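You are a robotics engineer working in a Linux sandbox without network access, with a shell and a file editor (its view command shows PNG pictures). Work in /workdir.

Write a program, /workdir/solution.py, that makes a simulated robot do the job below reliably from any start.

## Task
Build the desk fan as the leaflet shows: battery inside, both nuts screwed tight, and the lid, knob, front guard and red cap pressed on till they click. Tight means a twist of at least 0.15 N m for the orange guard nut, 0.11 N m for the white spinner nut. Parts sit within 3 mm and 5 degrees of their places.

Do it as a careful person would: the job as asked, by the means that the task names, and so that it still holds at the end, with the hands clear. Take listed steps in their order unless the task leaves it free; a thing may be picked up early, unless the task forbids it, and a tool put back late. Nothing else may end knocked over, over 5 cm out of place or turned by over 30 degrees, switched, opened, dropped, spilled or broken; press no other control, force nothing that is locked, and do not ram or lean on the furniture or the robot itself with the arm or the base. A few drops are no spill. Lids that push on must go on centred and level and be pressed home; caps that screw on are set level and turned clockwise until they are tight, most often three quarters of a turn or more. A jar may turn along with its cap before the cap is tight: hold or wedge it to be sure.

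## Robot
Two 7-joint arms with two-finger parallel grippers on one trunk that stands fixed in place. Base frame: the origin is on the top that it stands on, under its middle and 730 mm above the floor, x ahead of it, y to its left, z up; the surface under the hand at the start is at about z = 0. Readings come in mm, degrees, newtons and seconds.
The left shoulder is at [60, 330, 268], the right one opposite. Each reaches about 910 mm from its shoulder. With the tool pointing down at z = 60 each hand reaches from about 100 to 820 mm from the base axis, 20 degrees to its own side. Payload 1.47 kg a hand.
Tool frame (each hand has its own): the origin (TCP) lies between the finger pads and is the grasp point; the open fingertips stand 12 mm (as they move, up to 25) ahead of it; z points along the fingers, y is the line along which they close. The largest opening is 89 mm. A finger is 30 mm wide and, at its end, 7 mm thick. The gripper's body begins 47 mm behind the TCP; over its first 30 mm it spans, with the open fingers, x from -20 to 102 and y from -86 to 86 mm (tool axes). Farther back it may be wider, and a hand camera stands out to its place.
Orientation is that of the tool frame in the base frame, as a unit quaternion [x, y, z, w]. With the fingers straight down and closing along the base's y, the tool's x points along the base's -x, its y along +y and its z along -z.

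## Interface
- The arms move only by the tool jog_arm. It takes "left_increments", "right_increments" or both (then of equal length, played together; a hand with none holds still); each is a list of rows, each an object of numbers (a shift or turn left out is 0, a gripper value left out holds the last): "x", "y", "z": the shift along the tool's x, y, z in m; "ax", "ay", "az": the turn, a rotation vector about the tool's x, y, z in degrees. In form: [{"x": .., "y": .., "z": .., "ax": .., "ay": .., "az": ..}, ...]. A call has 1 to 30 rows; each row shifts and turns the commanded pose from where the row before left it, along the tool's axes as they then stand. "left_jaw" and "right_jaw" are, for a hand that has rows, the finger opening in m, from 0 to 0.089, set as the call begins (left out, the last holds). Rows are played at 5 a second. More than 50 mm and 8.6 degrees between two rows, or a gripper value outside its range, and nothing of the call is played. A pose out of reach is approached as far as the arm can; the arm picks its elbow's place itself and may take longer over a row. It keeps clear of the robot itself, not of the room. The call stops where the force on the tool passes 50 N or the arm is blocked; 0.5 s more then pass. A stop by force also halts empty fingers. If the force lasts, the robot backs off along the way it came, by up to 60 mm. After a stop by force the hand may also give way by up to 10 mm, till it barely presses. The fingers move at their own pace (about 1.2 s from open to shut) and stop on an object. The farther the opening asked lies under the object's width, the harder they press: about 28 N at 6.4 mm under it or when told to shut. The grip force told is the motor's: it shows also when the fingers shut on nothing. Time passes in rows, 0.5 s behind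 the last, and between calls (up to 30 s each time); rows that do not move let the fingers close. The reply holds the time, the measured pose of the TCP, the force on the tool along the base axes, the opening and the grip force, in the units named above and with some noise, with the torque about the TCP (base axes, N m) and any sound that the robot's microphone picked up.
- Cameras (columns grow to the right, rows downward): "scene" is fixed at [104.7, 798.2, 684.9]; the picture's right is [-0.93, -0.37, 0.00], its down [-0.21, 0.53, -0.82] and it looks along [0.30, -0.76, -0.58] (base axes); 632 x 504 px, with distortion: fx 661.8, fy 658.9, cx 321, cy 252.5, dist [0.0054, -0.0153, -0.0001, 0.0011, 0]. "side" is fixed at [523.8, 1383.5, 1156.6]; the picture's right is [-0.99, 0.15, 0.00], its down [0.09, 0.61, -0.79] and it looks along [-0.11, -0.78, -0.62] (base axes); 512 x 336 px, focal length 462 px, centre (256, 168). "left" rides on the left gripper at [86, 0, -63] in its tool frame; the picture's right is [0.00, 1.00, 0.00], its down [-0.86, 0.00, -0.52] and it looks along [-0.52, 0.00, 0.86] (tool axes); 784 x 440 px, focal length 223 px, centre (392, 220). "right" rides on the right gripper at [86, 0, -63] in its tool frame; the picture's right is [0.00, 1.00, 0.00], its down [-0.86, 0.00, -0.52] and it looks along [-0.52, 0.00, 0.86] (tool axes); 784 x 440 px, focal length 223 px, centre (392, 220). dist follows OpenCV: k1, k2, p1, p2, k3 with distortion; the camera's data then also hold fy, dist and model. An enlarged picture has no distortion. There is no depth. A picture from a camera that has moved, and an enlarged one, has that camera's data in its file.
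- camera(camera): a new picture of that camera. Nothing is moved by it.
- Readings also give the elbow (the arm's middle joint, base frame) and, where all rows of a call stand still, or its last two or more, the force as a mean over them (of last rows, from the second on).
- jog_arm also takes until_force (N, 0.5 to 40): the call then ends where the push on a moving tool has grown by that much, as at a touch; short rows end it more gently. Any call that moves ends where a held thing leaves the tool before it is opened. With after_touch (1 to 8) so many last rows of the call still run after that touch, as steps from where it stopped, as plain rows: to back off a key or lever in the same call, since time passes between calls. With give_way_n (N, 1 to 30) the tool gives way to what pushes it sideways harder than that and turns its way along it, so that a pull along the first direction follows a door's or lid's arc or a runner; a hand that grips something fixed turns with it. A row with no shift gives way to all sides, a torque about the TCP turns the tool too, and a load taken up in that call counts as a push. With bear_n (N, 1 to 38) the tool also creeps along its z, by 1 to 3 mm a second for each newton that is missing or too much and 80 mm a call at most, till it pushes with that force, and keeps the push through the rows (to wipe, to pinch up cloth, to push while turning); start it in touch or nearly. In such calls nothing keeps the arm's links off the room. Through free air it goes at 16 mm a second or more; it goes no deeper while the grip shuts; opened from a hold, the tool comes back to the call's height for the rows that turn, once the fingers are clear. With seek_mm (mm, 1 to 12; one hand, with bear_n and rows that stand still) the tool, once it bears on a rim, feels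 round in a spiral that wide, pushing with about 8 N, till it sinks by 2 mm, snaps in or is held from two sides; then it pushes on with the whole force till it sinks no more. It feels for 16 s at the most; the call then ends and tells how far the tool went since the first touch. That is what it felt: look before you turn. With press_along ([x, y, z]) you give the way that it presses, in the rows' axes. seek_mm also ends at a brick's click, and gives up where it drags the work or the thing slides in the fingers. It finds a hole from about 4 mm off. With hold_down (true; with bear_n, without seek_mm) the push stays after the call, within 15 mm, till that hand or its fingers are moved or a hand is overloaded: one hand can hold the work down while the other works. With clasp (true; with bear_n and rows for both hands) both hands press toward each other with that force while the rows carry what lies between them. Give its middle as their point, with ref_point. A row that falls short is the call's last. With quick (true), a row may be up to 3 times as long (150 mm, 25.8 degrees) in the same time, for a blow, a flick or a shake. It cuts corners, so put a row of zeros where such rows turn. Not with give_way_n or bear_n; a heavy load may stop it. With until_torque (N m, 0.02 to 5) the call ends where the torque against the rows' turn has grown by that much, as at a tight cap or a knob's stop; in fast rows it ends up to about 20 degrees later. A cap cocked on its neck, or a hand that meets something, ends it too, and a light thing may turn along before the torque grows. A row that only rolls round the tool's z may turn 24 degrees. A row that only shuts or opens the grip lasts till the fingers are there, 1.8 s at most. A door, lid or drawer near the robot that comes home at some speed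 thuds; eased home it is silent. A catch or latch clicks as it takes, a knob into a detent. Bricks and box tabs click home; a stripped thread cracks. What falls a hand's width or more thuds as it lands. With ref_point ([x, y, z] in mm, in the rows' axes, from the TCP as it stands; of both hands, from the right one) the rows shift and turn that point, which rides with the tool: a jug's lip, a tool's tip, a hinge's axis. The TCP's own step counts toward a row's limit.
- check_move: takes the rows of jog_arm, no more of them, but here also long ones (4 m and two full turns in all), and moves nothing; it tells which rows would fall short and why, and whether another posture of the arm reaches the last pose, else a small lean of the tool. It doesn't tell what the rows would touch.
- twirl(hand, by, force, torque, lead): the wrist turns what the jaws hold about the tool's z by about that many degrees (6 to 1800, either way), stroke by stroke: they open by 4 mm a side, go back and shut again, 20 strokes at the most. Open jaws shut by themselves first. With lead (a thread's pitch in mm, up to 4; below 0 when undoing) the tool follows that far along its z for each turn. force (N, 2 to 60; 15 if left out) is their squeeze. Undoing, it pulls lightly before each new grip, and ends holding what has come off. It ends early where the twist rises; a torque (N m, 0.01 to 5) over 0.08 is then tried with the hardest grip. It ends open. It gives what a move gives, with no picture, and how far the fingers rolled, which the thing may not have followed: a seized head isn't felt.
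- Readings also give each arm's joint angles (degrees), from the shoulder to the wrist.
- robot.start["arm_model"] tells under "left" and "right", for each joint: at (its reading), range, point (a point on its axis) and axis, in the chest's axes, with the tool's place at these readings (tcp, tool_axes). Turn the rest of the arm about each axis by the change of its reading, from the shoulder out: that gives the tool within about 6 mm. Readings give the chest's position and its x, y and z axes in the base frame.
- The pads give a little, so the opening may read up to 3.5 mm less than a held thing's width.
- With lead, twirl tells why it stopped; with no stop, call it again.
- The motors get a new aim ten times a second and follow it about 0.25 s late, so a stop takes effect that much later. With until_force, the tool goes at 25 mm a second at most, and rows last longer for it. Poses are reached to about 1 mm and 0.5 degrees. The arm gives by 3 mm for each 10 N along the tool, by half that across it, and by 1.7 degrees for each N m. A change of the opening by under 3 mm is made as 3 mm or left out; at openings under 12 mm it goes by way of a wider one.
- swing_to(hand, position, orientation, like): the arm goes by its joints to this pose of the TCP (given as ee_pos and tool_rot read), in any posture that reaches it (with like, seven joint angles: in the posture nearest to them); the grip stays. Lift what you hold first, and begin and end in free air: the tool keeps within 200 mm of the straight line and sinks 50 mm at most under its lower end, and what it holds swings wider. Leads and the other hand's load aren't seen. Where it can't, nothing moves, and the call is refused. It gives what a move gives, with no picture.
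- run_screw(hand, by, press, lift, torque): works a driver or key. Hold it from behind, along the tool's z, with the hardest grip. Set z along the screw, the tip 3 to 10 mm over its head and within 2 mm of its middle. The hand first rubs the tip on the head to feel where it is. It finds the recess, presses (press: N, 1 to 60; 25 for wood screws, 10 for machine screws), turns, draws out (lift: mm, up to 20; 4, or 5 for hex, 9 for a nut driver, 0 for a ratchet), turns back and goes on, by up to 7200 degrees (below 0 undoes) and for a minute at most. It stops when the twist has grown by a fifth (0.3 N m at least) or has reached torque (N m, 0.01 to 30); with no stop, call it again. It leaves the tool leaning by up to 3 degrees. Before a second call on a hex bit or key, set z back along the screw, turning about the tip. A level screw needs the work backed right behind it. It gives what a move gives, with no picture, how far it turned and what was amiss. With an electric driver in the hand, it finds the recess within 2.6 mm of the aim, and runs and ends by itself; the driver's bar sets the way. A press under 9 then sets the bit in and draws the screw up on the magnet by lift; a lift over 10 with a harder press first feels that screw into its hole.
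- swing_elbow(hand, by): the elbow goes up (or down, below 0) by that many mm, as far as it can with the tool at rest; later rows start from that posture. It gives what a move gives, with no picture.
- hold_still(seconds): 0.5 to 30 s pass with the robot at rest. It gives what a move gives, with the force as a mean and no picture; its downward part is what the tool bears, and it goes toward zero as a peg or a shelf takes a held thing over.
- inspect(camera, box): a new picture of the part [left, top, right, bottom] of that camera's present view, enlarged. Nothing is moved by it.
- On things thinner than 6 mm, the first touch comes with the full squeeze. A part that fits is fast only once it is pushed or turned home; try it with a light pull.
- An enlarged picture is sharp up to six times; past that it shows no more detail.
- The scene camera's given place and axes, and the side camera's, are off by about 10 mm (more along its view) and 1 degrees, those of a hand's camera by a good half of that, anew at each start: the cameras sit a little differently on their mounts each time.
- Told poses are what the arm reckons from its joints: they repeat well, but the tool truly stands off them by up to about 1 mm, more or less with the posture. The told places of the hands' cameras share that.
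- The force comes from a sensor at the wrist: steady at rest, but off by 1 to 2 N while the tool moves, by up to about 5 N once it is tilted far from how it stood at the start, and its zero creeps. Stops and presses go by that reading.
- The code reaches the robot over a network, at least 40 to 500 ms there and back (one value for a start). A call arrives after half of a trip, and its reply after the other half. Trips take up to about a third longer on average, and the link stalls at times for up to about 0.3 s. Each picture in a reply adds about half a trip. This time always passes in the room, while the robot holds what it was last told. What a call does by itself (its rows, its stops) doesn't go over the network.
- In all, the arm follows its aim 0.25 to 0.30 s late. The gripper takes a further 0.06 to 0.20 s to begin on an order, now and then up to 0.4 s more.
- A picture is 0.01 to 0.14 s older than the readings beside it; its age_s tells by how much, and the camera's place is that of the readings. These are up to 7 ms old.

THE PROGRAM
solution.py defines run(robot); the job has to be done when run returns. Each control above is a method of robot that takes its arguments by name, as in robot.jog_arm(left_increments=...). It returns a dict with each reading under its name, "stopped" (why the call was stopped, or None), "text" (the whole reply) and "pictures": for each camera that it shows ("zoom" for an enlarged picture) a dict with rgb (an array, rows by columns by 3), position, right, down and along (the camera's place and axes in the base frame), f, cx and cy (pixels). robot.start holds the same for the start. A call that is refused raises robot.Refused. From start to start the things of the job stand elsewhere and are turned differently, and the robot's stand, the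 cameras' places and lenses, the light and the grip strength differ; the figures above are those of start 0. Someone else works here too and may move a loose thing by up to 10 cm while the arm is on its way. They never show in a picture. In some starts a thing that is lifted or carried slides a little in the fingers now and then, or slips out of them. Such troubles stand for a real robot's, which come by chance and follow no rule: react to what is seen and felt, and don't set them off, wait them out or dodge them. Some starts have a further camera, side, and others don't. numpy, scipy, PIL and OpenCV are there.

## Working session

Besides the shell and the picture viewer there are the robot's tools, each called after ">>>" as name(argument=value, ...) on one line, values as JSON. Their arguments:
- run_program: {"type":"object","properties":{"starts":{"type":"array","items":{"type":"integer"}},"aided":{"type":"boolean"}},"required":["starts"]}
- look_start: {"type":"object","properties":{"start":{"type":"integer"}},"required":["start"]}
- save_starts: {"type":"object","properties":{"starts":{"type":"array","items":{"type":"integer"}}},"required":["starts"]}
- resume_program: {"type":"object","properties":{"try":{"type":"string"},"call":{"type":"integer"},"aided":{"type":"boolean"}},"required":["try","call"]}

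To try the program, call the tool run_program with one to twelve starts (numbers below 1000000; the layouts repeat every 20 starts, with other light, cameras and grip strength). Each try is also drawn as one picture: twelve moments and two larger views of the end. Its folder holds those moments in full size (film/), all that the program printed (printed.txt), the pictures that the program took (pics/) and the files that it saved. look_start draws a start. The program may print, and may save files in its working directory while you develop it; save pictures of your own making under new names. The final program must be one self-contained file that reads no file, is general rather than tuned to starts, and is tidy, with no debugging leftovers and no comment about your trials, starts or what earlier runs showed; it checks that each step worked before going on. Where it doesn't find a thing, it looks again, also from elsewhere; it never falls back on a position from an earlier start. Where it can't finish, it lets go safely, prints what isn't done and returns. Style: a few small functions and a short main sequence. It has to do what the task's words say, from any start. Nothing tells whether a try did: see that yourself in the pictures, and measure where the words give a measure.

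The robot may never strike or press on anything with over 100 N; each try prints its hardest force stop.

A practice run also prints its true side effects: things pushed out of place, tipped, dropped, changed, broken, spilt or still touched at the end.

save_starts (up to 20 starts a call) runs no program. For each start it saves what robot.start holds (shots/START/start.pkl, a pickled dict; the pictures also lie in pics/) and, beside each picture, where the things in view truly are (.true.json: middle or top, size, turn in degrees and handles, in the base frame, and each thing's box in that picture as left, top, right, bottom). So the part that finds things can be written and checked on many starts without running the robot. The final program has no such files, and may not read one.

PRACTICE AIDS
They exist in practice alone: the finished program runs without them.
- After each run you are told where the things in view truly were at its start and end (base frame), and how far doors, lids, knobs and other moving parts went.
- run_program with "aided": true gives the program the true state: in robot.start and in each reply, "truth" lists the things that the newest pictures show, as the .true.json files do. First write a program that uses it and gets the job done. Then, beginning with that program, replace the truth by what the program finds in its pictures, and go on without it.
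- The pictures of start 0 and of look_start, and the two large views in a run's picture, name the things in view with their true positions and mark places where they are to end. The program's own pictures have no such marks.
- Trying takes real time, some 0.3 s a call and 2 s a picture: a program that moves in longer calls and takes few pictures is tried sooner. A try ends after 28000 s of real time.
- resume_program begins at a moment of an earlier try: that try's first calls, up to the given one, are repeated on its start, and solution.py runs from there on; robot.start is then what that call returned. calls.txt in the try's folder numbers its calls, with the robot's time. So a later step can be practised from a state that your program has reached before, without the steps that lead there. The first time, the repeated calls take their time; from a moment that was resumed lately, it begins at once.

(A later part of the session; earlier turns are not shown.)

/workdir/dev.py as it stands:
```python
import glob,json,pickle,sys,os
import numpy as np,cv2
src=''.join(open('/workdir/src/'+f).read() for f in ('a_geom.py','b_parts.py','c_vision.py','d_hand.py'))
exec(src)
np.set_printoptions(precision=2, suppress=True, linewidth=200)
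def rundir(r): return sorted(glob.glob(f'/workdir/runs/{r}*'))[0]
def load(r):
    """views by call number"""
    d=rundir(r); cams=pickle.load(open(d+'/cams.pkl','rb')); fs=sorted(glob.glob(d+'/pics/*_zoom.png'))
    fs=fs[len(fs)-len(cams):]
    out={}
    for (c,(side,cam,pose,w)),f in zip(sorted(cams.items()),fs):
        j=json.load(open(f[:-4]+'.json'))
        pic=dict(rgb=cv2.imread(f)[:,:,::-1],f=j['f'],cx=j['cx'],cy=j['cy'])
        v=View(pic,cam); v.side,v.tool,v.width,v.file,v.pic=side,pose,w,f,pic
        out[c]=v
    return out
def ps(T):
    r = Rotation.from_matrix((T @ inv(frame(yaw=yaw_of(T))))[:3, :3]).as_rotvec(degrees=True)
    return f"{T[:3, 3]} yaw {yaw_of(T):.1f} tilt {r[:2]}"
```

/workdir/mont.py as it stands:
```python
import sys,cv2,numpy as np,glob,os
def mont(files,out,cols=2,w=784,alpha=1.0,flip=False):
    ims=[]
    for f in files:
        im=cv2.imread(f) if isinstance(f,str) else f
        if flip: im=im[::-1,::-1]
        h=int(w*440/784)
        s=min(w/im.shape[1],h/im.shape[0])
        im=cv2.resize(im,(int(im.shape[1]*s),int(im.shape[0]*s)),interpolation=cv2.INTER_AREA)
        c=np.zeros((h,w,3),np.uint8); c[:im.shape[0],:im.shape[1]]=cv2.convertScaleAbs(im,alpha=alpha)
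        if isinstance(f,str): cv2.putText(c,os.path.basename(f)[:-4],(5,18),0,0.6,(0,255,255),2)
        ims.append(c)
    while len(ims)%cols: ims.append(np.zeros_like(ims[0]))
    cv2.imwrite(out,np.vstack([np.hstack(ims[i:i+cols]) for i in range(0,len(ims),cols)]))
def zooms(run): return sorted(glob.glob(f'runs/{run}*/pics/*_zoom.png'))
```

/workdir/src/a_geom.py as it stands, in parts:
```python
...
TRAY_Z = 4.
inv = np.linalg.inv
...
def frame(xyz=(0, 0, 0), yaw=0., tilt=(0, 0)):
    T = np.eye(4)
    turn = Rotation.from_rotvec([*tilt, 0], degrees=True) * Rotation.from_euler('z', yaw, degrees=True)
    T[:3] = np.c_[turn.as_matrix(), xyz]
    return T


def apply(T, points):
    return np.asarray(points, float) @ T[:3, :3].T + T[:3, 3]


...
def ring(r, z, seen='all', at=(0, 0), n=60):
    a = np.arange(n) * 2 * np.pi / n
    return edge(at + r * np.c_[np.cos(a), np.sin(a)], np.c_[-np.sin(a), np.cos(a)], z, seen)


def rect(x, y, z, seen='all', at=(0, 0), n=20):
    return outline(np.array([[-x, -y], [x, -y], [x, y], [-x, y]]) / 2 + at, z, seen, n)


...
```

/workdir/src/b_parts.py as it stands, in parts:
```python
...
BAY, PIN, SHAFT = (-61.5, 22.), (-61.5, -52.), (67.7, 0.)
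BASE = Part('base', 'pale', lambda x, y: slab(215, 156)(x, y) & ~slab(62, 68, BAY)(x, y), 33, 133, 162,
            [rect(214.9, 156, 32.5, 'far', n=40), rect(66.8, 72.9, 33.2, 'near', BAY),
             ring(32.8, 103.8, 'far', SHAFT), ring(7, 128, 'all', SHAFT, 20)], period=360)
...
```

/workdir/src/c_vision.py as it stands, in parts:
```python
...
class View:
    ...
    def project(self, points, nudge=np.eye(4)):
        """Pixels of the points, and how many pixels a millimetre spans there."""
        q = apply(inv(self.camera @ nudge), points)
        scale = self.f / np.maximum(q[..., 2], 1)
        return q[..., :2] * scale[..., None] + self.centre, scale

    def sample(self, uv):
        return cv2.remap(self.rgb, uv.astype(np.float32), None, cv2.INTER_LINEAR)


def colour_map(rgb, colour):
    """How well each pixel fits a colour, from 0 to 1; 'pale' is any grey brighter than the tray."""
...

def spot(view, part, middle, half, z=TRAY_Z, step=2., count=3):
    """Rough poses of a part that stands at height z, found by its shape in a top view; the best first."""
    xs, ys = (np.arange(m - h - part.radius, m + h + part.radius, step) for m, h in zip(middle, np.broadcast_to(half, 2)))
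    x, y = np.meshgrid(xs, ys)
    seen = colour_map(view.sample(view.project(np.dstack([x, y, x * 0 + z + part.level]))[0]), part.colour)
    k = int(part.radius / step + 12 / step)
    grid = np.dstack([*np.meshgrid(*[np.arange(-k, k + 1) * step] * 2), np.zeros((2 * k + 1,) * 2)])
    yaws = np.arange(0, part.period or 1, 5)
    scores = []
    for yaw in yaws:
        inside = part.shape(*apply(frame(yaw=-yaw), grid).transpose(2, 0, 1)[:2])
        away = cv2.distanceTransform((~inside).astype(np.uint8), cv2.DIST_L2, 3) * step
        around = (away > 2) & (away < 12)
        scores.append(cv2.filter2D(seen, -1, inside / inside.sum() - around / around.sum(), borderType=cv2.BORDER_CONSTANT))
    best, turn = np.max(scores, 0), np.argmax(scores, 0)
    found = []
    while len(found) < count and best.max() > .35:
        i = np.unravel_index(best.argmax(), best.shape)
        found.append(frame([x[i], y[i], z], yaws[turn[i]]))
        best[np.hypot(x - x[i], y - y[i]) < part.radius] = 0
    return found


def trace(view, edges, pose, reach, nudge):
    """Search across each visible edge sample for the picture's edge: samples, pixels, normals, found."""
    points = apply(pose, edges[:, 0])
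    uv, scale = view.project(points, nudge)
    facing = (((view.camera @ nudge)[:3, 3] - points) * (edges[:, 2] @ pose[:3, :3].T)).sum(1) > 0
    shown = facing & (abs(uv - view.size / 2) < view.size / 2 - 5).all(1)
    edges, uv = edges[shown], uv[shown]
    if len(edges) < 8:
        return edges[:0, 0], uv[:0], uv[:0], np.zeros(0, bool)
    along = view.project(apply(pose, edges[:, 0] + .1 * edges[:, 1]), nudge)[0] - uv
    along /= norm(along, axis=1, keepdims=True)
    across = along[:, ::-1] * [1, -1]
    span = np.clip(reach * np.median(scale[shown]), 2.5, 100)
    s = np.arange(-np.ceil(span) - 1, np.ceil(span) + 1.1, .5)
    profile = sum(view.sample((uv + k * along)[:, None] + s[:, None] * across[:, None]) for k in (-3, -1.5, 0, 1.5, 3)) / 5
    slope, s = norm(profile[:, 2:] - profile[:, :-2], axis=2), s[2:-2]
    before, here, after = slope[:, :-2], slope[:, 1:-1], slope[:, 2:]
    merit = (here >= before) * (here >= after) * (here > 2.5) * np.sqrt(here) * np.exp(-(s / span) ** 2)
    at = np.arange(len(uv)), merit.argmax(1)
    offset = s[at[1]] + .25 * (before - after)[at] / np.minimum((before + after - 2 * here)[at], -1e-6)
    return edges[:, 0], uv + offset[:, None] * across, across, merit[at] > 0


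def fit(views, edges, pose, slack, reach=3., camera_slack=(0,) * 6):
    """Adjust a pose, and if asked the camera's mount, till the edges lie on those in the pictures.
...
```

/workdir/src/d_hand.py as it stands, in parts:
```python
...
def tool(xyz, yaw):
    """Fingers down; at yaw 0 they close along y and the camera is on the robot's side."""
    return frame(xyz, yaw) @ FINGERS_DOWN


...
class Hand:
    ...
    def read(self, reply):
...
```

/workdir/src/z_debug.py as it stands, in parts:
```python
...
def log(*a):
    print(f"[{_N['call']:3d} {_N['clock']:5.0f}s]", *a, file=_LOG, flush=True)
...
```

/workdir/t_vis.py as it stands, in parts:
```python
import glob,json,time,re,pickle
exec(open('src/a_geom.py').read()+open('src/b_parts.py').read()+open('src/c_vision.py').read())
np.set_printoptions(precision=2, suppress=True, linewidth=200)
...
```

View /workdir/v/a.png

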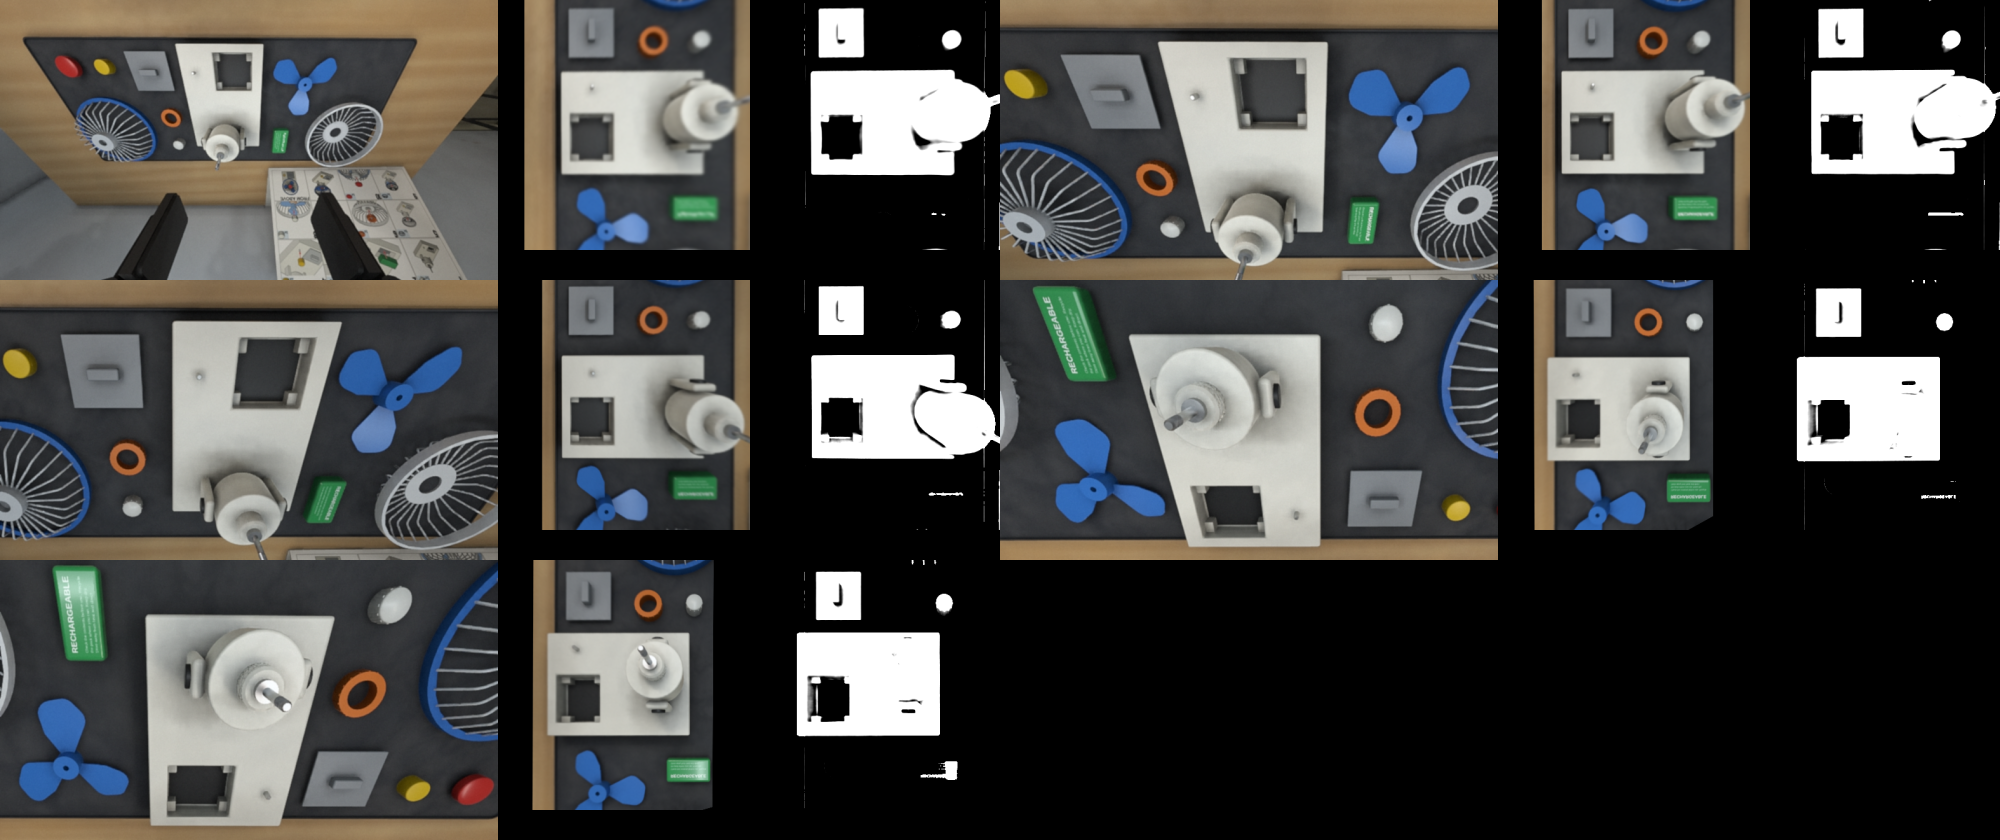

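```bash
cd /workdir && cat > t1.py <<'EOF'
exec(open('dev.py').read())
from mont import *
V=load('020_start2')
for c in (4,6,8,10,12):
    v=V[c]
    for half in (25,60):
        print(c,half,[ps(g) for g in spot(v,BASE,(339,-55),half,step=3,count=2)])
v=V[10]
xs,ys=np.arange(339-158,339+158,3.),np.arange(-55-158,-55+158,3.)
x,y=np.meshgrid(xs,ys)
top=v.sample(v.project(np.dstack([x,y,x*0+37]))[0])
m=colour_map(top,'pale')
hue, saturation, value = cv2.split(cv2.cvtColor(top / 255, cv2.COLOR_RGB2HSV))
grey = (saturation < .3) & (value > .06)
print(np.percentile(value[grey],[5,15,25,35,50,75]))
cv2.imwrite('v/a.png',cv2.resize(np.hstack([top[:,:,::-1],np.dstack([m*255]*3)]).astype(np.uint8),None,fx=4,fy=4))
EOF
python3 t1.py; head -12 runs/020_start2/log.txt | cut -c1-150
```

```text
4 25 ['[334. -60.   4.] yaw -5.0 tilt [0. 0.]', '[466. -42.   4.] yaw -160.0 tilt [0. 0.]']
4 60 ['[335. -59.   4.] yaw -5.0 tilt [0. 0.]', '[467. -41.   4.] yaw -150.0 tilt [0. 0.]']
6 25 ['[337. -60.   4.] yaw -5.0 tilt [0. 0.]', '[472. -51.   4.] yaw -175.0 tilt [0. 0.]']
6 60 ['[335. -59.   4.] yaw -5.0 tilt [0. 0.]', '[467. -41.   4.] yaw -95.0 tilt [0. 0.]']
8 25 ['[337. -57.   4.] yaw 0.0 tilt [0. 0.]', '[469. -39.   4.] yaw -165.0 tilt [0. 0.]']
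8 60 ['[338. -53.   4.] yaw 0.0 tilt [0. 0.]', '[473. -53.   4.] yaw 175.0 tilt [0. 0.]']
10 25 ['[358. -24.   4.] yaw -90.0 tilt [0. 0.]', '[ 289. -138.    4.] yaw 175.0 tilt [0. 0.]']
10 60 ['[359. -23.   4.] yaw -90.0 tilt [0. 0.]']
12 25 ['[358. -30.   4.] yaw -90.0 tilt [0. 0.]', '[ 289. -144.    4.] yaw 170.0 tilt [0. 0.]']
12 60 ['[359. -29.   4.] yaw -90.0 tilt [0. 0.]', '[ 248. -146.    4.] yaw 70.0 tilt [0. 0.]']
[0.16 0.2  0.21 0.23 0.4  0.76]
[  1     7s] jog_a r  -> [322.9, -408.2, 294.9] y119.5 t0.3 j7 49 w 88.7 0.1 F [0.3, 0.2, 0.1] M [-0.02, 0.04, 0.0]  
[  2     9s] jog_a r  -> [320.3, -420.8, 289.3] y90.2 t0.2 j7 72 w 88.7 0.0 F [0.3, 0.0, 0.3] M [-0.01, 0.05, -0.01]  
[  3    11s] jog_a l  -> [330.2, -0.2, 289.0] y0.0 t0.2 j7 -130 w 88.7 0.1 F [0.3, 0.1, -0.4] M [-0.02, 0.05, 0.0]  
[  5    13s] jog_a l  -> [320.2, 10.9, 270.1] y0.0 t0.2 j7 -130 w 88.7 0.0 F [0.4, -0.3, 0.1] M [0.05, 0.07, 0.0]  
[  6    13s]    fit f001 base [335.36 -57.94   8.75] yaw -3.9 tilt [0. 0.] q 0.22 moved [-0.64  3.06  4.75] T [332.0, -52.0, 85.0] -90.0 0
[  7    16s] jog_a l  -> [319.9, -128.6, 270.2] y0.0 t0.0 j7 -118 w 88.7 0.0 F [0.5, 0.0, 0.2] M [0.0, 0.08, 0.0]  
[  8    16s]    fit f002 base [338.19 -53.71  19.94] yaw -0.1 tilt [0. 0.] q 0.78 moved [ 2.19 -1.71 15.94] T [332.0, -52.0, 85.0] -90.0 0
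[  9    22s] jog_a l  -> [350.2, -129.2, 270.4] y179.9 t0.2 j7 58 w 88.7 0.1 F [0.5, -0.3, -0.1] M [0.05, 0.07, 0.0]  
[ 10    22s]    fit f003 base [357.32 -21.38   5.61] yaw -90.2 tilt [0. 0.] q 0.35 moved [-2.68  0.62  1.61] T [332.0, -52.0, 85.0] -90.0 0
[ 11    25s] jog_a l  -> [349.8, 10.9, 270.4] y-179.7 t0.5 j7 48 w 88.7 0.1 F [0.6, -0.4, -0.3] M [0.06, 0.09, 0.0]  
[ 12    25s]    fit f004 base [356.94 -31.86  -2.38] yaw -90.2 tilt [0. 0.] q 0.38 moved [-3.06 -0.86 -6.38] T [332.0, -52.0, 85.0] -90.0 0
[ 12    25s]    fit f008 base [345.29 -41.08   4.  ] yaw -46.3 tilt [0. 0.] q 0.12 moved [-1.67  0.15  0.  ] T [332.0, -52.0, 85.0] -90.0 0
```

```bash
cd /workdir && python3 - <<'EOF'
p='src/c_vision.py'; s=open(p).read()
a=s.index('def spot('); b=s.index('def trace(')
s=s[:a]+'''def spot(view, part, middle, half, z=TRAY_Z, count=3):
    """Rough poses of a part that stands at height z, found by its shape in a top view; the best first."""
    step, margin = (3., 30.) if part is BASE else (2., 12.)
    k = int((part.radius + margin) / step)
    xs, ys = (m + np.arange(-int(h / step) - k, int(h / step) + k + 1) * step for m, h in zip(middle, np.broadcast_to(half, 2)))
    x, y = np.meshgrid(xs, ys)
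    seen = colour_map(view.sample(view.project(np.dstack([x, y, x * 0 + z + part.level]))[0]), part.colour)
    grid = np.dstack([*np.meshgrid(*[np.arange(-k, k + 1) * step] * 2), np.zeros((2 * k + 1,) * 2)])
    yaws, scores = np.arange(0, part.period or 1, 4), []
    for yaw in yaws:
        inside = part.shape(*apply(frame(yaw=-yaw), grid).transpose(2, 0, 1)[:2])
        away = cv2.distanceTransform((~inside).astype(np.uint8), cv2.DIST_L2, 3) * step
        around = (away > 2) & (away < margin)
        scores.append(cv2.filter2D(seen, -1, inside / inside.sum() - around / around.sum())[k:-k, k:-k])
    best, turn, x, y = np.max(scores, 0), np.argmax(scores, 0), x[k:-k, k:-k], y[k:-k, k:-k]
    found = []
    while len(found) < count and best.max() > .35:
        i = np.unravel_index(best.argmax(), best.shape)
        found.append(frame([x[i], y[i], z], yaws[turn[i]]))
        best[np.hypot(x - x[i], y - y[i]) < part.radius] = 0
    return found


'''+s[b:]
open(p,'w').write(s)
EOF
cat > t1.py <<'EOF'
exec(open('dev.py').read())
import time
def rough(view, mid, half):
    fits=[fit([view], BASE.edges, g, (5,5,15,0,0,3), 8) for z in (-10,4,18) for g in spot(view,BASE,mid,half,z,1)]
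    return fits
for r in ['020_start1','020_start2','020_start3']+[os.path.basename(d) for d in glob.glob('runs/005*')]:
    V=load(r); cs=list(V)[:5]
    t=time.time(); mid,half=(350,0),(130,400)
    for c in cs:
        f=rough(V[c],mid,half); b=max(f,key=lambda x:x[1])
        print(r,c,V[c].side,[round(x[1],2) for x in f],ps(b[0])[:40])
        if c==cs[0]: mid,half=b[0][:2,3],40
    print(time.time()-t)
EOF
python3 t1.py
```

```text
020_start1 3 left [np.float64(0.45), np.float64(0.62), np.float64(0.62)] [319.05 -98.43  12.96] yaw 0.0 tilt [0. 
020_start1 5 left [np.float64(0.21), np.float64(0.62), np.float64(0.63)] [318.86 -98.5   13.32] yaw 0.0 tilt [0. 
020_start1 7 left [np.float64(0.16), np.float64(0.58), np.float64(0.58)] [319.49 -98.62  15.77] yaw -0.1 tilt [0.
020_start1 9 left [np.float64(0.88), np.float64(0.88), np.float64(0.88)] [ 342.46 -106.04   14.34] yaw -0.1 tilt 
020_start1 11 left [np.float64(0.74), np.float64(0.74), np.float64(0.74)] [ 342.54 -105.76   15.98] yaw 0.0 tilt [
3.692800998687744
020_start2 4 left [np.float64(0.41), np.float64(0.71), np.float64(0.68)] [337.71 -53.11  21.03] yaw -0.2 tilt [0.
020_start2 6 left [np.float64(0.26), np.float64(0.83), np.float64(0.83)] [337.8  -53.39  20.56] yaw -0.1 tilt [0.
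020_start2 8 left [np.float64(0.25), np.float64(0.78), np.float64(0.78)] [338.19 -53.71  19.96] yaw -0.1 tilt [0.
020_start2 10 left [np.float64(0.24), np.float64(0.83), np.float64(0.84)] [327.81 -50.85  21.26] yaw -0.1 tilt [0.
020_start2 12 left [np.float64(0.76), np.float64(0.78), np.float64(0.78)] [326.54 -50.44  19.38] yaw -0.1 tilt [0.
3.5614655017852783
020_start3 4 left [np.float64(0.7), np.float64(0.67), np.float64(0.68)] [337.8  -10.89   2.9 ] yaw -0.5 tilt [0.
020_start3 6 left [np.float64(0.75), np.float64(0.76), np.float64(0.76)] [337.55 -11.35   1.62] yaw -0.5 tilt [0.
020_start3 8 left [np.float64(0.77), np.float64(0.76), np.float64(0.77)] [338.9  -11.2    2.96] yaw -0.5 tilt [0.
020_start3 10 left [np.float64(0.84), np.float64(0.84), np.float64(0.84)] [337.11  -4.15   2.76] yaw -0.5 tilt [0.
020_start3 12 left [np.float64(0.73), np.float64(0.73), np.float64(0.73)] [335.88  -3.93   2.51] yaw -0.4 tilt [0.
3.684145212173462Traceback (most recent call last):
  File "/workdir/t1.py", line 7, in <module>
    V=load(r); cs=list(V)[:5]
  File "<string>", line 9, in load
FileNotFoundError: [Errno 2] No such file or directory: '/workdir/runs/005_start13/cams.pkl'
```

```bash
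cd /workdir && cat > t2.py <<'EOF'
exec(open('dev.py').read())
import re
def fits(r,name):
    out=[]
    for l in open(rundir(r)+'/log.txt'):
        m=re.match(r'\[ *(\d+) +\d+s\] +fit f(\d+) '+name+r' \[(.*?)\] yaw (\S+) tilt \[(.*?)\] q (\S+) moved \[(.*?)\](?: T \[(.*?)\] (\S+))?',l)
        if m: out.append(dict(call=int(m[1]),f=int(m[2]),pose=frame(np.array(m[3].split(),float),float(m[4]),np.array(m[5].split(),float)),q=float(m[6]),moved=np.array(m[7].split(),float),T=m[8] and np.array(m[8].split(','),float),Ty=m[9] and float(m[9])))
    return out
if __name__=='__main__':
  for r in ('020_start1','020_start3'):
    for f in fits(r,'base'):
        if f['call']>20: print(r,f['call'],f['f'],ps(f['pose'])[:36],f['q'],f['T'],f['Ty'])
EOF
python3 t2.py; python3 -c "
from mont import *
fs=[f for f in sorted(glob.glob('runs/020_start3/f*_base.jpg')) if int(f.split('_c')[1].split('_')[0])>50][:9]
mont(fs,'v/a.png',cols=3,w=660,alpha=1.2)
"
```

```text
020_start1 21 11 [ 336.25 -101.7    15.16] yaw -0.6 t 0.74 [ 331. -102.   85.] -90.0
020_start1 23 12 [ 337.88 -101.9    17.17] yaw -0.7 t 0.86 [ 331. -102.   85.] -90.0
020_start1 23 16 [ 331.18 -102.08    4.  ] yaw 0.1 ti 0.87 [ 331. -102.   85.] -90.0
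020_start1 69 30 [ 330.7  -102.21    4.  ] yaw 0.2 ti 0.86 [ 331. -102.   85.] -90.0
020_start1 73 32 [ 331.41 -101.87    5.42] yaw 0.0 ti 0.64 [ 331. -102.   85.] -90.0
020_start1 84 37 [ 330.91 -101.1     4.86] yaw 0.1 ti 0.64 [ 331. -102.   85.] -90.0
020_start1 112 49 [ 330.98 -102.22    4.08] yaw 0.0 ti 0.64 [ 331. -102.   85.] -90.0
020_start1 116 52 [ 331.59 -102.43    4.31] yaw 0.5 ti 0.44 [ 331. -102.   85.] -90.0
020_start1 150 63 [ 330.94 -101.57    4.32] yaw 0.0 ti 0.76 [ 331. -102.   85.] -90.0
020_start1 154 66 [ 330.37 -102.48    4.26] yaw 0.1 ti 0.73 [ 331. -102.   85.] -90.0
020_start1 183 80 [ 330.94 -101.59    4.16] yaw -0.3 t 0.74 [ 331. -102.   85.] -90.0
020_start1 187 83 [ 331.89 -100.03    6.26] yaw 0.0 ti 0.74 [ 331. -102.   85.] -90.0
020_start1 226 97 [ 330.81 -101.78    3.59] yaw 0.0 ti 0.5 [ 332. -102.   85.] -90.0
020_start1 230 99 [ 330.65 -101.51    3.66] yaw 0.0 ti 0.53 [ 332. -102.   85.] -90.0
020_start3 22 11 [344.82 -12.29   1.99] yaw 0.6 tilt  0.83 [337.  -8.  85.] -90.0
020_start3 24 12 [343.63 -12.81   1.45] yaw 0.7 tilt  0.92 [337.  -8.  85.] -90.0
020_start3 24 16 [337.47  -7.01   4.  ] yaw 0.2 tilt  0.84 [337.  -8.  85.] -90.0
020_start3 81 37 [337.3   -7.67   4.24] yaw 0.1 tilt  0.77 [337.  -8.  85.] -90.0
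020_start3 85 39 [337.18  -6.58   4.32] yaw 0.1 tilt  0.74 [337.  -8.  85.] -90.0
020_start3 115 47 [337.17  -7.48   3.94] yaw 0.1 tilt  0.6 [337.  -8.  85.] -90.0
020_start3 119 50 [336.98  -8.54   4.67] yaw 0.4 tilt  0.42 [337.  -8.  85.] -90.0
020_start3 161 63 [336.9   -6.68   4.1 ] yaw 0.2 tilt  0.68 [337.  -8.  85.] -90.0
020_start3 165 66 [336.3   -8.79   3.27] yaw 0.3 tilt  0.68 [337.  -8.  85.] -90.0
020_start3 209 83 [335.86  -7.14   2.38] yaw -0.5 tilt 0.56 [337.  -7.  85.] -90.0
020_start3 213 85 [339.83  -4.68   6.63] yaw -0.1 tilt 0.44 [337.  -7.  85.] -90.0
020_start3 240 97 [341.85  -3.85   9.15] yaw -0.3 tilt 0.54 [337.  -7.  85.] -90.0
020_start3 244 100 [340.44  -3.67   2.13] yaw -0.3 tilt 0.42 [337.  -7.  85.] -90.0
020_start3 274 112 [343.33  -3.05  10.85] yaw -0.1 tilt 0.47 [337.  -7.  85.] -90.0
020_start3 278 115 [340.97  -4.07   2.69] yaw -0.5 tilt 0.33 [337.  -7.  85.] -90.0
020_start3 308 127 [347.    -1.4   14.59] yaw 0.2 tilt  0.45 [337.  -7.  85.] -90.0
020_start3 312 130 [347.14  -1.75   4.25] yaw 1.2 tilt  0.2 [337.  -7.  85.] -90.0
020_start3 314 131 [340.17   9.2    4.  ] yaw -12.6 til 0.28 [337.  -7.  85.] -90.0
020_start3 336 142 [345.12  -1.8    4.46] yaw 1.4 tilt  0.3 [337.  -7.  85.] -90.0
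020_start3 338 143 [337.05  -0.68   4.  ] yaw -5.5 tilt 0.4 [337.  -7.  85.] -90.0
```

View /workdir/v/a.png

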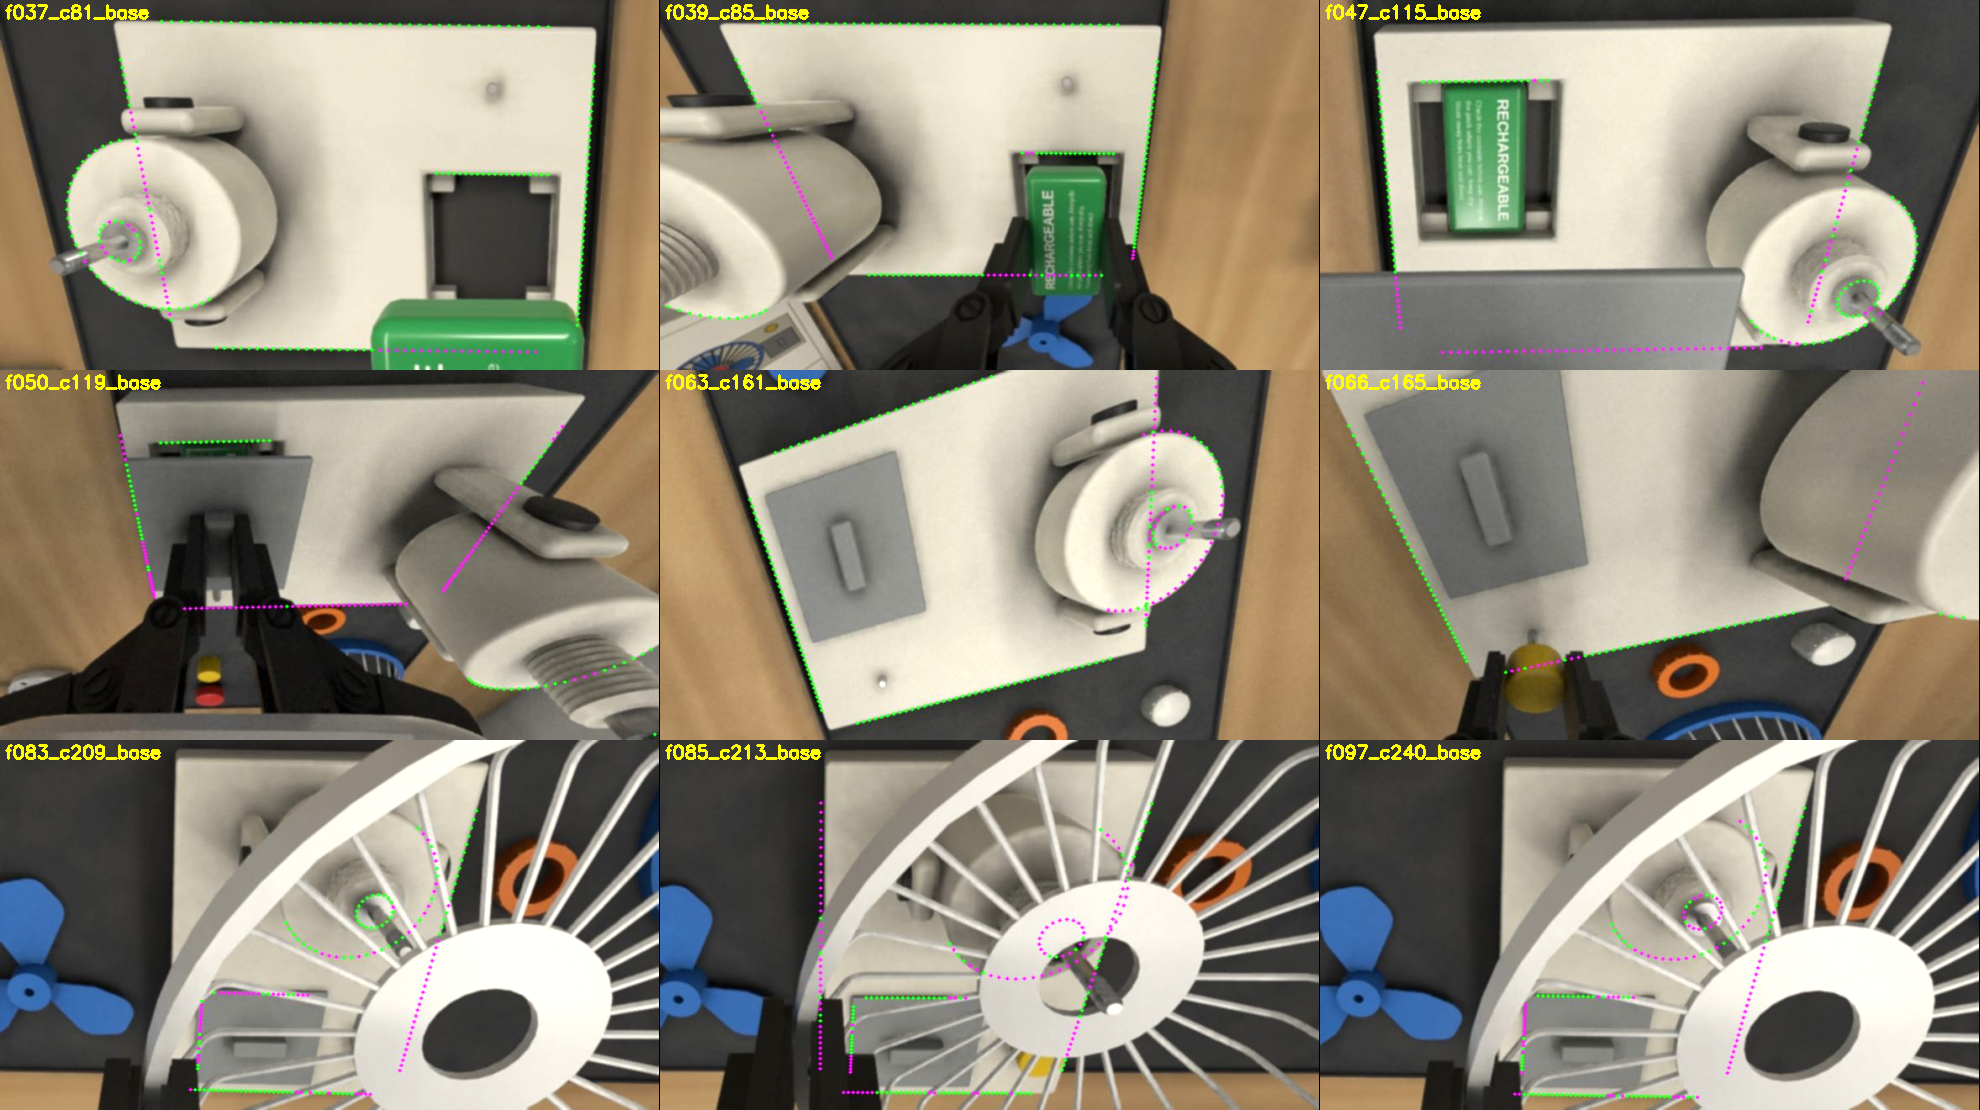

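```bash
cd /workdir && cat > t3.py <<'EOF'
exec(open('t2.py').read().split("if __name__")[0])
E0=BASE.edges
data=[]
for r in ('020_start1','020_start3'):
    V=load(r); F=fits(r,'base')
    for f in F:
        if f['call']>30 and f['call']<200 and f['q']>.55: 
            p=frame([*f['T'][:2],4],0)
            pose,q,_=fit([V[f['call']]],E0,p,(3,3,0,0,0,2),2)
            data.append((V[f['call']],pose,r,f['call']))
def resid(edges,reach=2.5):
    out=[]
    for v,pose,r,c in data:
        pts,target,across,found=trace(v,edges,pose,reach,np.eye(4))
        if len(pts)<8: continue
        P=apply(pose,pts); uv,sc=v.project(P)
        up=v.project(P+[0,0,1])[0]-uv
        d=((target-uv)*across).sum(1); k=(up*across).sum(1)
        ok=found&(abs(k)>.15*sc)
        if ok.sum()>5: out.append((r[-1],c,ok.sum(),np.percentile((d/k)[ok],[25,50,75]).round(2), np.median(abs(k/sc)[ok]).round(2)))
    return out
for name,e in (('bottom',rect(214.9,156,1,'near',n=40)),('topnear',rect(214.9,156,32.5,'near',n=40))):
    print(name)
    for o in resid(e): print('  ',*o)
EOF
python3 t3.py
```

```text
bottom
topnear
```

```bash
cd /workdir && cat >> dev.py <<'EOF'
def recal(V):
    """give the early views the calibrated mount"""
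    last={v.side:inv(v.tool)@v.camera for v in V.values()}
    for v in V.values(): v.camera=v.tool@last[v.side]
    return V
EOF
cat > t3.py <<'EOF'
exec(open('t2.py').read().split("if __name__")[0])
E0=BASE.edges
data=[]
for r,P in (('020_start1',frame((331.2,-102.1,4),.05)),('020_start3',frame((337.3,-7.5,4),.1))):
    V=recal(load(r))
    for c,v in V.items():
        if c<250 and v.f<800: data.append((v,P,r,c))
def resid(edges,reach=2.5):
    out=[]
    for v,pose,r,c in data:
        pts,target,across,found=trace(v,edges,pose,reach,np.eye(4))
        if len(pts)<8: continue
        P=apply(pose,pts); uv,sc=v.project(P)
        up=v.project(P+[0,0,1])[0]-uv
        d=((target-uv)*across).sum(1); k=(up*across).sum(1)
        ok=found&(abs(k)>.1*sc)
        if ok.sum()>10: out.append((r[-1],c,ok.sum(),np.percentile((d/sc*np.sign(k))[ok],[25,50,75]).round(2), np.median(abs(k/sc)[ok]).round(2)))
    return out
for name,e in (('bottom',rect(214.9,156,1,'near',n=40)),('topnear',rect(214.9,156,32.5,'near',n=40))):
    print(name)
    for o in resid(e):
        if o[3][2]-o[3][0]<.6: print('  ',*o)
EOF
python3 t3.py
```

```text
bottom
   1 116 40 [1.34 1.4  1.46] 0.17
   1 225 40 [0.12 0.19 0.24] 0.19
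   1 226 40 [0.2  0.23 0.27] 0.19
   1 229 31 [0.5  0.6  0.63] 0.23
   1 230 31 [0.53 0.58 0.61] 0.23
   1 237 37 [0.45 0.59 0.66] 0.23
   1 249 19 [0.56 0.74 0.84] 1.02
   3 63 11 [0.9  0.95 1.01] 0.43
   3 77 23 [0.85 0.94 1.34] 0.37
   3 119 40 [1.86 1.96 2.06] 0.18
   3 202 31 [1.64 1.83 1.95] 1.52
   3 208 34 [-0.09  0.01  0.08] 0.14
   3 209 33 [0.01 0.07 0.12] 0.14
   3 212 31 [0.57 0.68 0.84] 0.17
   3 213 31 [0.63 0.67 0.72] 0.17
   3 218 33 [1.11 1.32 1.43] 0.21
   3 233 31 [1.43 1.6  1.74] 1.52
   3 239 32 [0.09 0.2  0.31] 0.16
   3 240 32 [0.08 0.15 0.19] 0.16
   3 243 29 [0.62 0.97 1.07] 0.2
   3 244 29 [0.67 0.67 0.74] 0.2
topnear
   1 116 40 [1.32 1.41 1.48] 0.22
   1 225 33 [-0.09 -0.05  0.  ] 0.2
   1 226 33 [-0.11 -0.07 -0.04] 0.2
   1 229 26 [-0.01  0.2   0.43] 0.25
   1 230 27 [0.06 0.13 0.2 ] 0.25
   1 233 33 [0.28 0.4  0.56] 0.31
   1 237 37 [0.16 0.26 0.32] 0.26
   3 77 13 [0.78 0.83 1.16] 0.48
   3 119 40 [1.9  2.05 2.13] 0.22
   3 198 16 [1.43 1.6  1.72] 1.45
   3 208 30 [-0.07  0.05  0.12] 0.16
   3 209 30 [0.03 0.08 0.14] 0.16
   3 212 32 [0.43 0.6  0.86] 0.19
   3 213 32 [0.5  0.55 0.71] 0.19
   3 218 34 [0.97 1.04 1.15] 0.24
   3 226 17 [1.06 1.21 1.41] 1.44
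   3 230 17 [0.74 0.87 1.07] 1.44
   3 239 29 [-0.02  0.    0.3 ] 0.17
   3 240 29 [0.04 0.08 0.12] 0.17
   3 243 32 [0.3  0.58 0.8 ] 0.22
   3 244 31 [0.43 0.48 0.59] 0.22
```

```bash
cd /workdir && cat > t3.py <<'EOF'
exec(open('t2.py').read().split("if __name__")[0])
far=rect(214.9, 156, 32.5, 'far', n=40); low=rect(214.9,156,1.3,'near',n=40); bay=rect(66.8, 72.9, 33.2, 'near', BAY)
head=[ring(32.8, 103.8, 'far', SHAFT), ring(7, 128, 'all', SHAFT, 20)]
lid=[rect(73.8,79.8,37.1,'far',BAY),rect(73.8,79.8,34.9,'near',BAY)]
M={'old':[far,bay]+head,'low':[far,low,bay]+head,'nobay':[far,low]+head,'shut':[far,low]+head+lid}
rng=np.random.default_rng(0)
for r in ('020_start1','020_start3','015','012'):
    V=load(r)
    for f in fits(r,'base'):
        if f['call']<30 or (f['call']>260 and '020' in r): continue
        P=frame([*(f['T'][:2] if f['T'] is not None else (333,-50)),4],0)
        row=[]
        for k,e in M.items():
            e=np.concatenate(e)
            res=[fit([V[f['call']]],e,P@frame((*d,0)),(4,4,0,0,0,2),3) for d in ((2,2),(-2,2),(2,-2),(-2,-2))]
            pt=SHAFT if f['call']>195 or r=='015' else BAY
            err=np.array([(apply(x[0],(*pt,0))-apply(P,(*pt,0)))[:2] for x in res])
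            row.append(f"{k} {np.median(err,0)[0]:5.1f}{np.median(err,0)[1]:5.1f} s{np.ptp(err,axis=0).max():.1f} q{np.mean([x[1] for x in res]):.2f}")
        print(r[-1],f['call'],' | '.join(row))
EOF
python3 t3.py
```

```text
1 69 old  -0.4 -0.4 s0.0 q0.86 | low  -0.4 -0.4 s0.0 q0.86 | nobay  -0.4 -0.4 s0.0 q0.85 | shut  -0.4 -0.4 s0.0 q0.62
1 73 old  -0.4  0.8 s0.0 q0.67 | low  -0.4  0.8 s0.0 q0.67 | nobay  -0.4  0.8 s0.0 q0.64 | shut  -0.4  0.8 s0.5 q0.43
1 84 old  -0.6  0.7 s0.0 q0.53 | low  -0.6  0.7 s0.0 q0.53 | nobay  -0.6  0.7 s0.0 q0.49 | shut  -0.6  0.7 s0.0 q0.37
1 112 old   0.0 -0.2 s0.0 q0.65 | low  -0.0 -1.6 s3.1 q0.59 | nobay  -0.0 -1.6 s3.3 q0.59 | shut  -0.0 -1.6 s3.3 q0.46
1 116 old  -2.5 -1.1 s5.3 q0.45 | low  -2.4 -1.3 s4.9 q0.54 | nobay  -2.5 -1.4 s4.9 q0.48 | shut  -2.4 -1.4 s5.7 q0.33
1 150 old  -0.1  0.4 s0.0 q0.72 | low  -0.1  0.4 s0.0 q0.72 | nobay  -0.1  0.4 s0.0 q0.72 | shut  -0.0  0.4 s0.0 q0.77
1 154 old  -0.8 -0.8 s0.0 q0.73 | low  -0.8 -0.8 s0.0 q0.73 | nobay  -0.8 -0.8 s0.0 q0.73 | shut  -0.4 -0.6 s0.0 q0.82
1 183 old  -0.0  0.7 s0.0 q0.79 | low  -0.0  0.7 s0.0 q0.79 | nobay  -0.0  0.7 s0.0 q0.79 | shut  -0.1  0.4 s0.0 q0.84
1 187 old  -0.1 -0.6 s0.0 q0.72 | low  -0.1 -0.6 s0.0 q0.72 | nobay  -0.1 -0.6 s0.0 q0.72 | shut   0.1 -0.5 s0.0 q0.82
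1 226 old  -0.8  0.4 s3.6 q0.45 | low  -1.0  0.4 s0.0 q0.57 | nobay  -1.0  0.3 s0.0 q0.67 | shut  -1.0  0.4 s0.0 q0.60
1 230 old   0.6  0.6 s3.0 q0.46 | low   0.4  0.6 s3.2 q0.43 | nobay  -1.2  0.7 s0.0 q0.58 | shut  -1.2  0.7 s0.0 q0.51
3 81 old   0.3  0.2 s0.0 q0.78 | low   0.3  0.2 s0.0 q0.78 | nobay   0.3  0.2 s0.0 q0.76 | shut   0.3  0.2 s2.5 q0.51
3 85 old   0.0  1.3 s1.9 q0.69 | low   0.0  1.3 s1.9 q0.69 | nobay   0.1  1.4 s1.9 q0.66 | shut  -0.9  1.4 s1.9 q0.48
3 115 old   0.1  0.4 s0.0 q0.60 | low   0.1 -1.0 s3.3 q0.58 | nobay   0.1 -1.0 s3.4 q0.55 | shut   0.1 -1.0 s3.4 q0.43
3 119 old  -0.6 -0.0 s2.5 q0.49 | low  -0.4 -1.4 s0.0 q0.49 | nobay  -0.4 -1.5 s0.0 q0.43 | shut  -0.4 -0.1 s2.7 q0.33
3 161 old  -0.2  1.1 s0.0 q0.69 | low  -0.2  1.1 s0.0 q0.69 | nobay  -0.2  1.1 s0.0 q0.69 | shut  -0.1  1.1 s0.0 q0.76
3 165 old  -0.4 -0.5 s0.0 q0.65 | low  -0.4 -0.5 s0.0 q0.65 | nobay  -0.4 -0.5 s0.0 q0.65 | shut  -0.1 -0.3 s0.0 q0.79
3 209 old   0.4  0.2 s0.1 q0.49 | low   0.3  0.1 s0.0 q0.54 | nobay   0.3  0.1 s0.0 q0.60 | shut   0.3  0.1 s0.0 q0.56
3 213 old   0.1  0.6 s2.6 q0.41 | low   0.4  0.3 s2.9 q0.39 | nobay   2.7  0.2 s5.9 q0.46 | shut  -0.3  0.3 s0.0 q0.50
3 240 old   0.7  0.2 s0.1 q0.51 | low   0.2 -0.1 s0.2 q0.48 | nobay   0.2 -0.2 s0.0 q0.60 | shut   0.2 -0.1 s0.0 q0.55
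3 244 old   0.1  0.3 s2.0 q0.41 | low  -0.3  0.2 s0.0 q0.47 | nobay  -0.4  0.2 s0.0 q0.54 | shut  -0.4  0.2 s0.0 q0.49
5 188 old   0.6  0.9 s2.6 q0.34 | low   0.6  0.9 s0.0 q0.46 | nobay   0.6  0.9 s2.6 q0.44 | shut  -0.3  1.0 s1.8 q0.43
5 216 old   1.2  0.2 s5.0 q0.49 | low   0.9  0.2 s2.9 q0.51 | nobay   1.5  0.2 s4.3 q0.51 | shut  -0.5  0.1 s0.0 q0.48
2 55 old   0.0  0.2 s0.0 q0.55 | low   0.0  0.2 s0.0 q0.55 | nobay   0.0  0.3 s0.0 q0.53 | shut   0.0  0.2 s2.3 q0.44
2 88 old  -1.4 -0.9 s1.0 q0.52 | low  -1.4 -1.1 s1.0 q0.61 | nobay  -0.9 -1.3 s1.1 q0.57 | shut  -0.5  0.4 s3.6 q0.39
2 117 old  -0.4 -1.3 s0.0 q0.60 | low  -0.4 -1.3 s0.0 q0.60 | nobay  -0.4 -1.3 s0.0 q0.60 | shut  -0.3 -1.1 s0.0 q0.66
2 145 old  -0.0 -1.4 s3.6 q0.58 | low  -0.0  0.2 s0.0 q0.69 | nobay  -0.1  0.2 s0.0 q0.81 | shut   0.3  0.2 s0.0 q0.74
```

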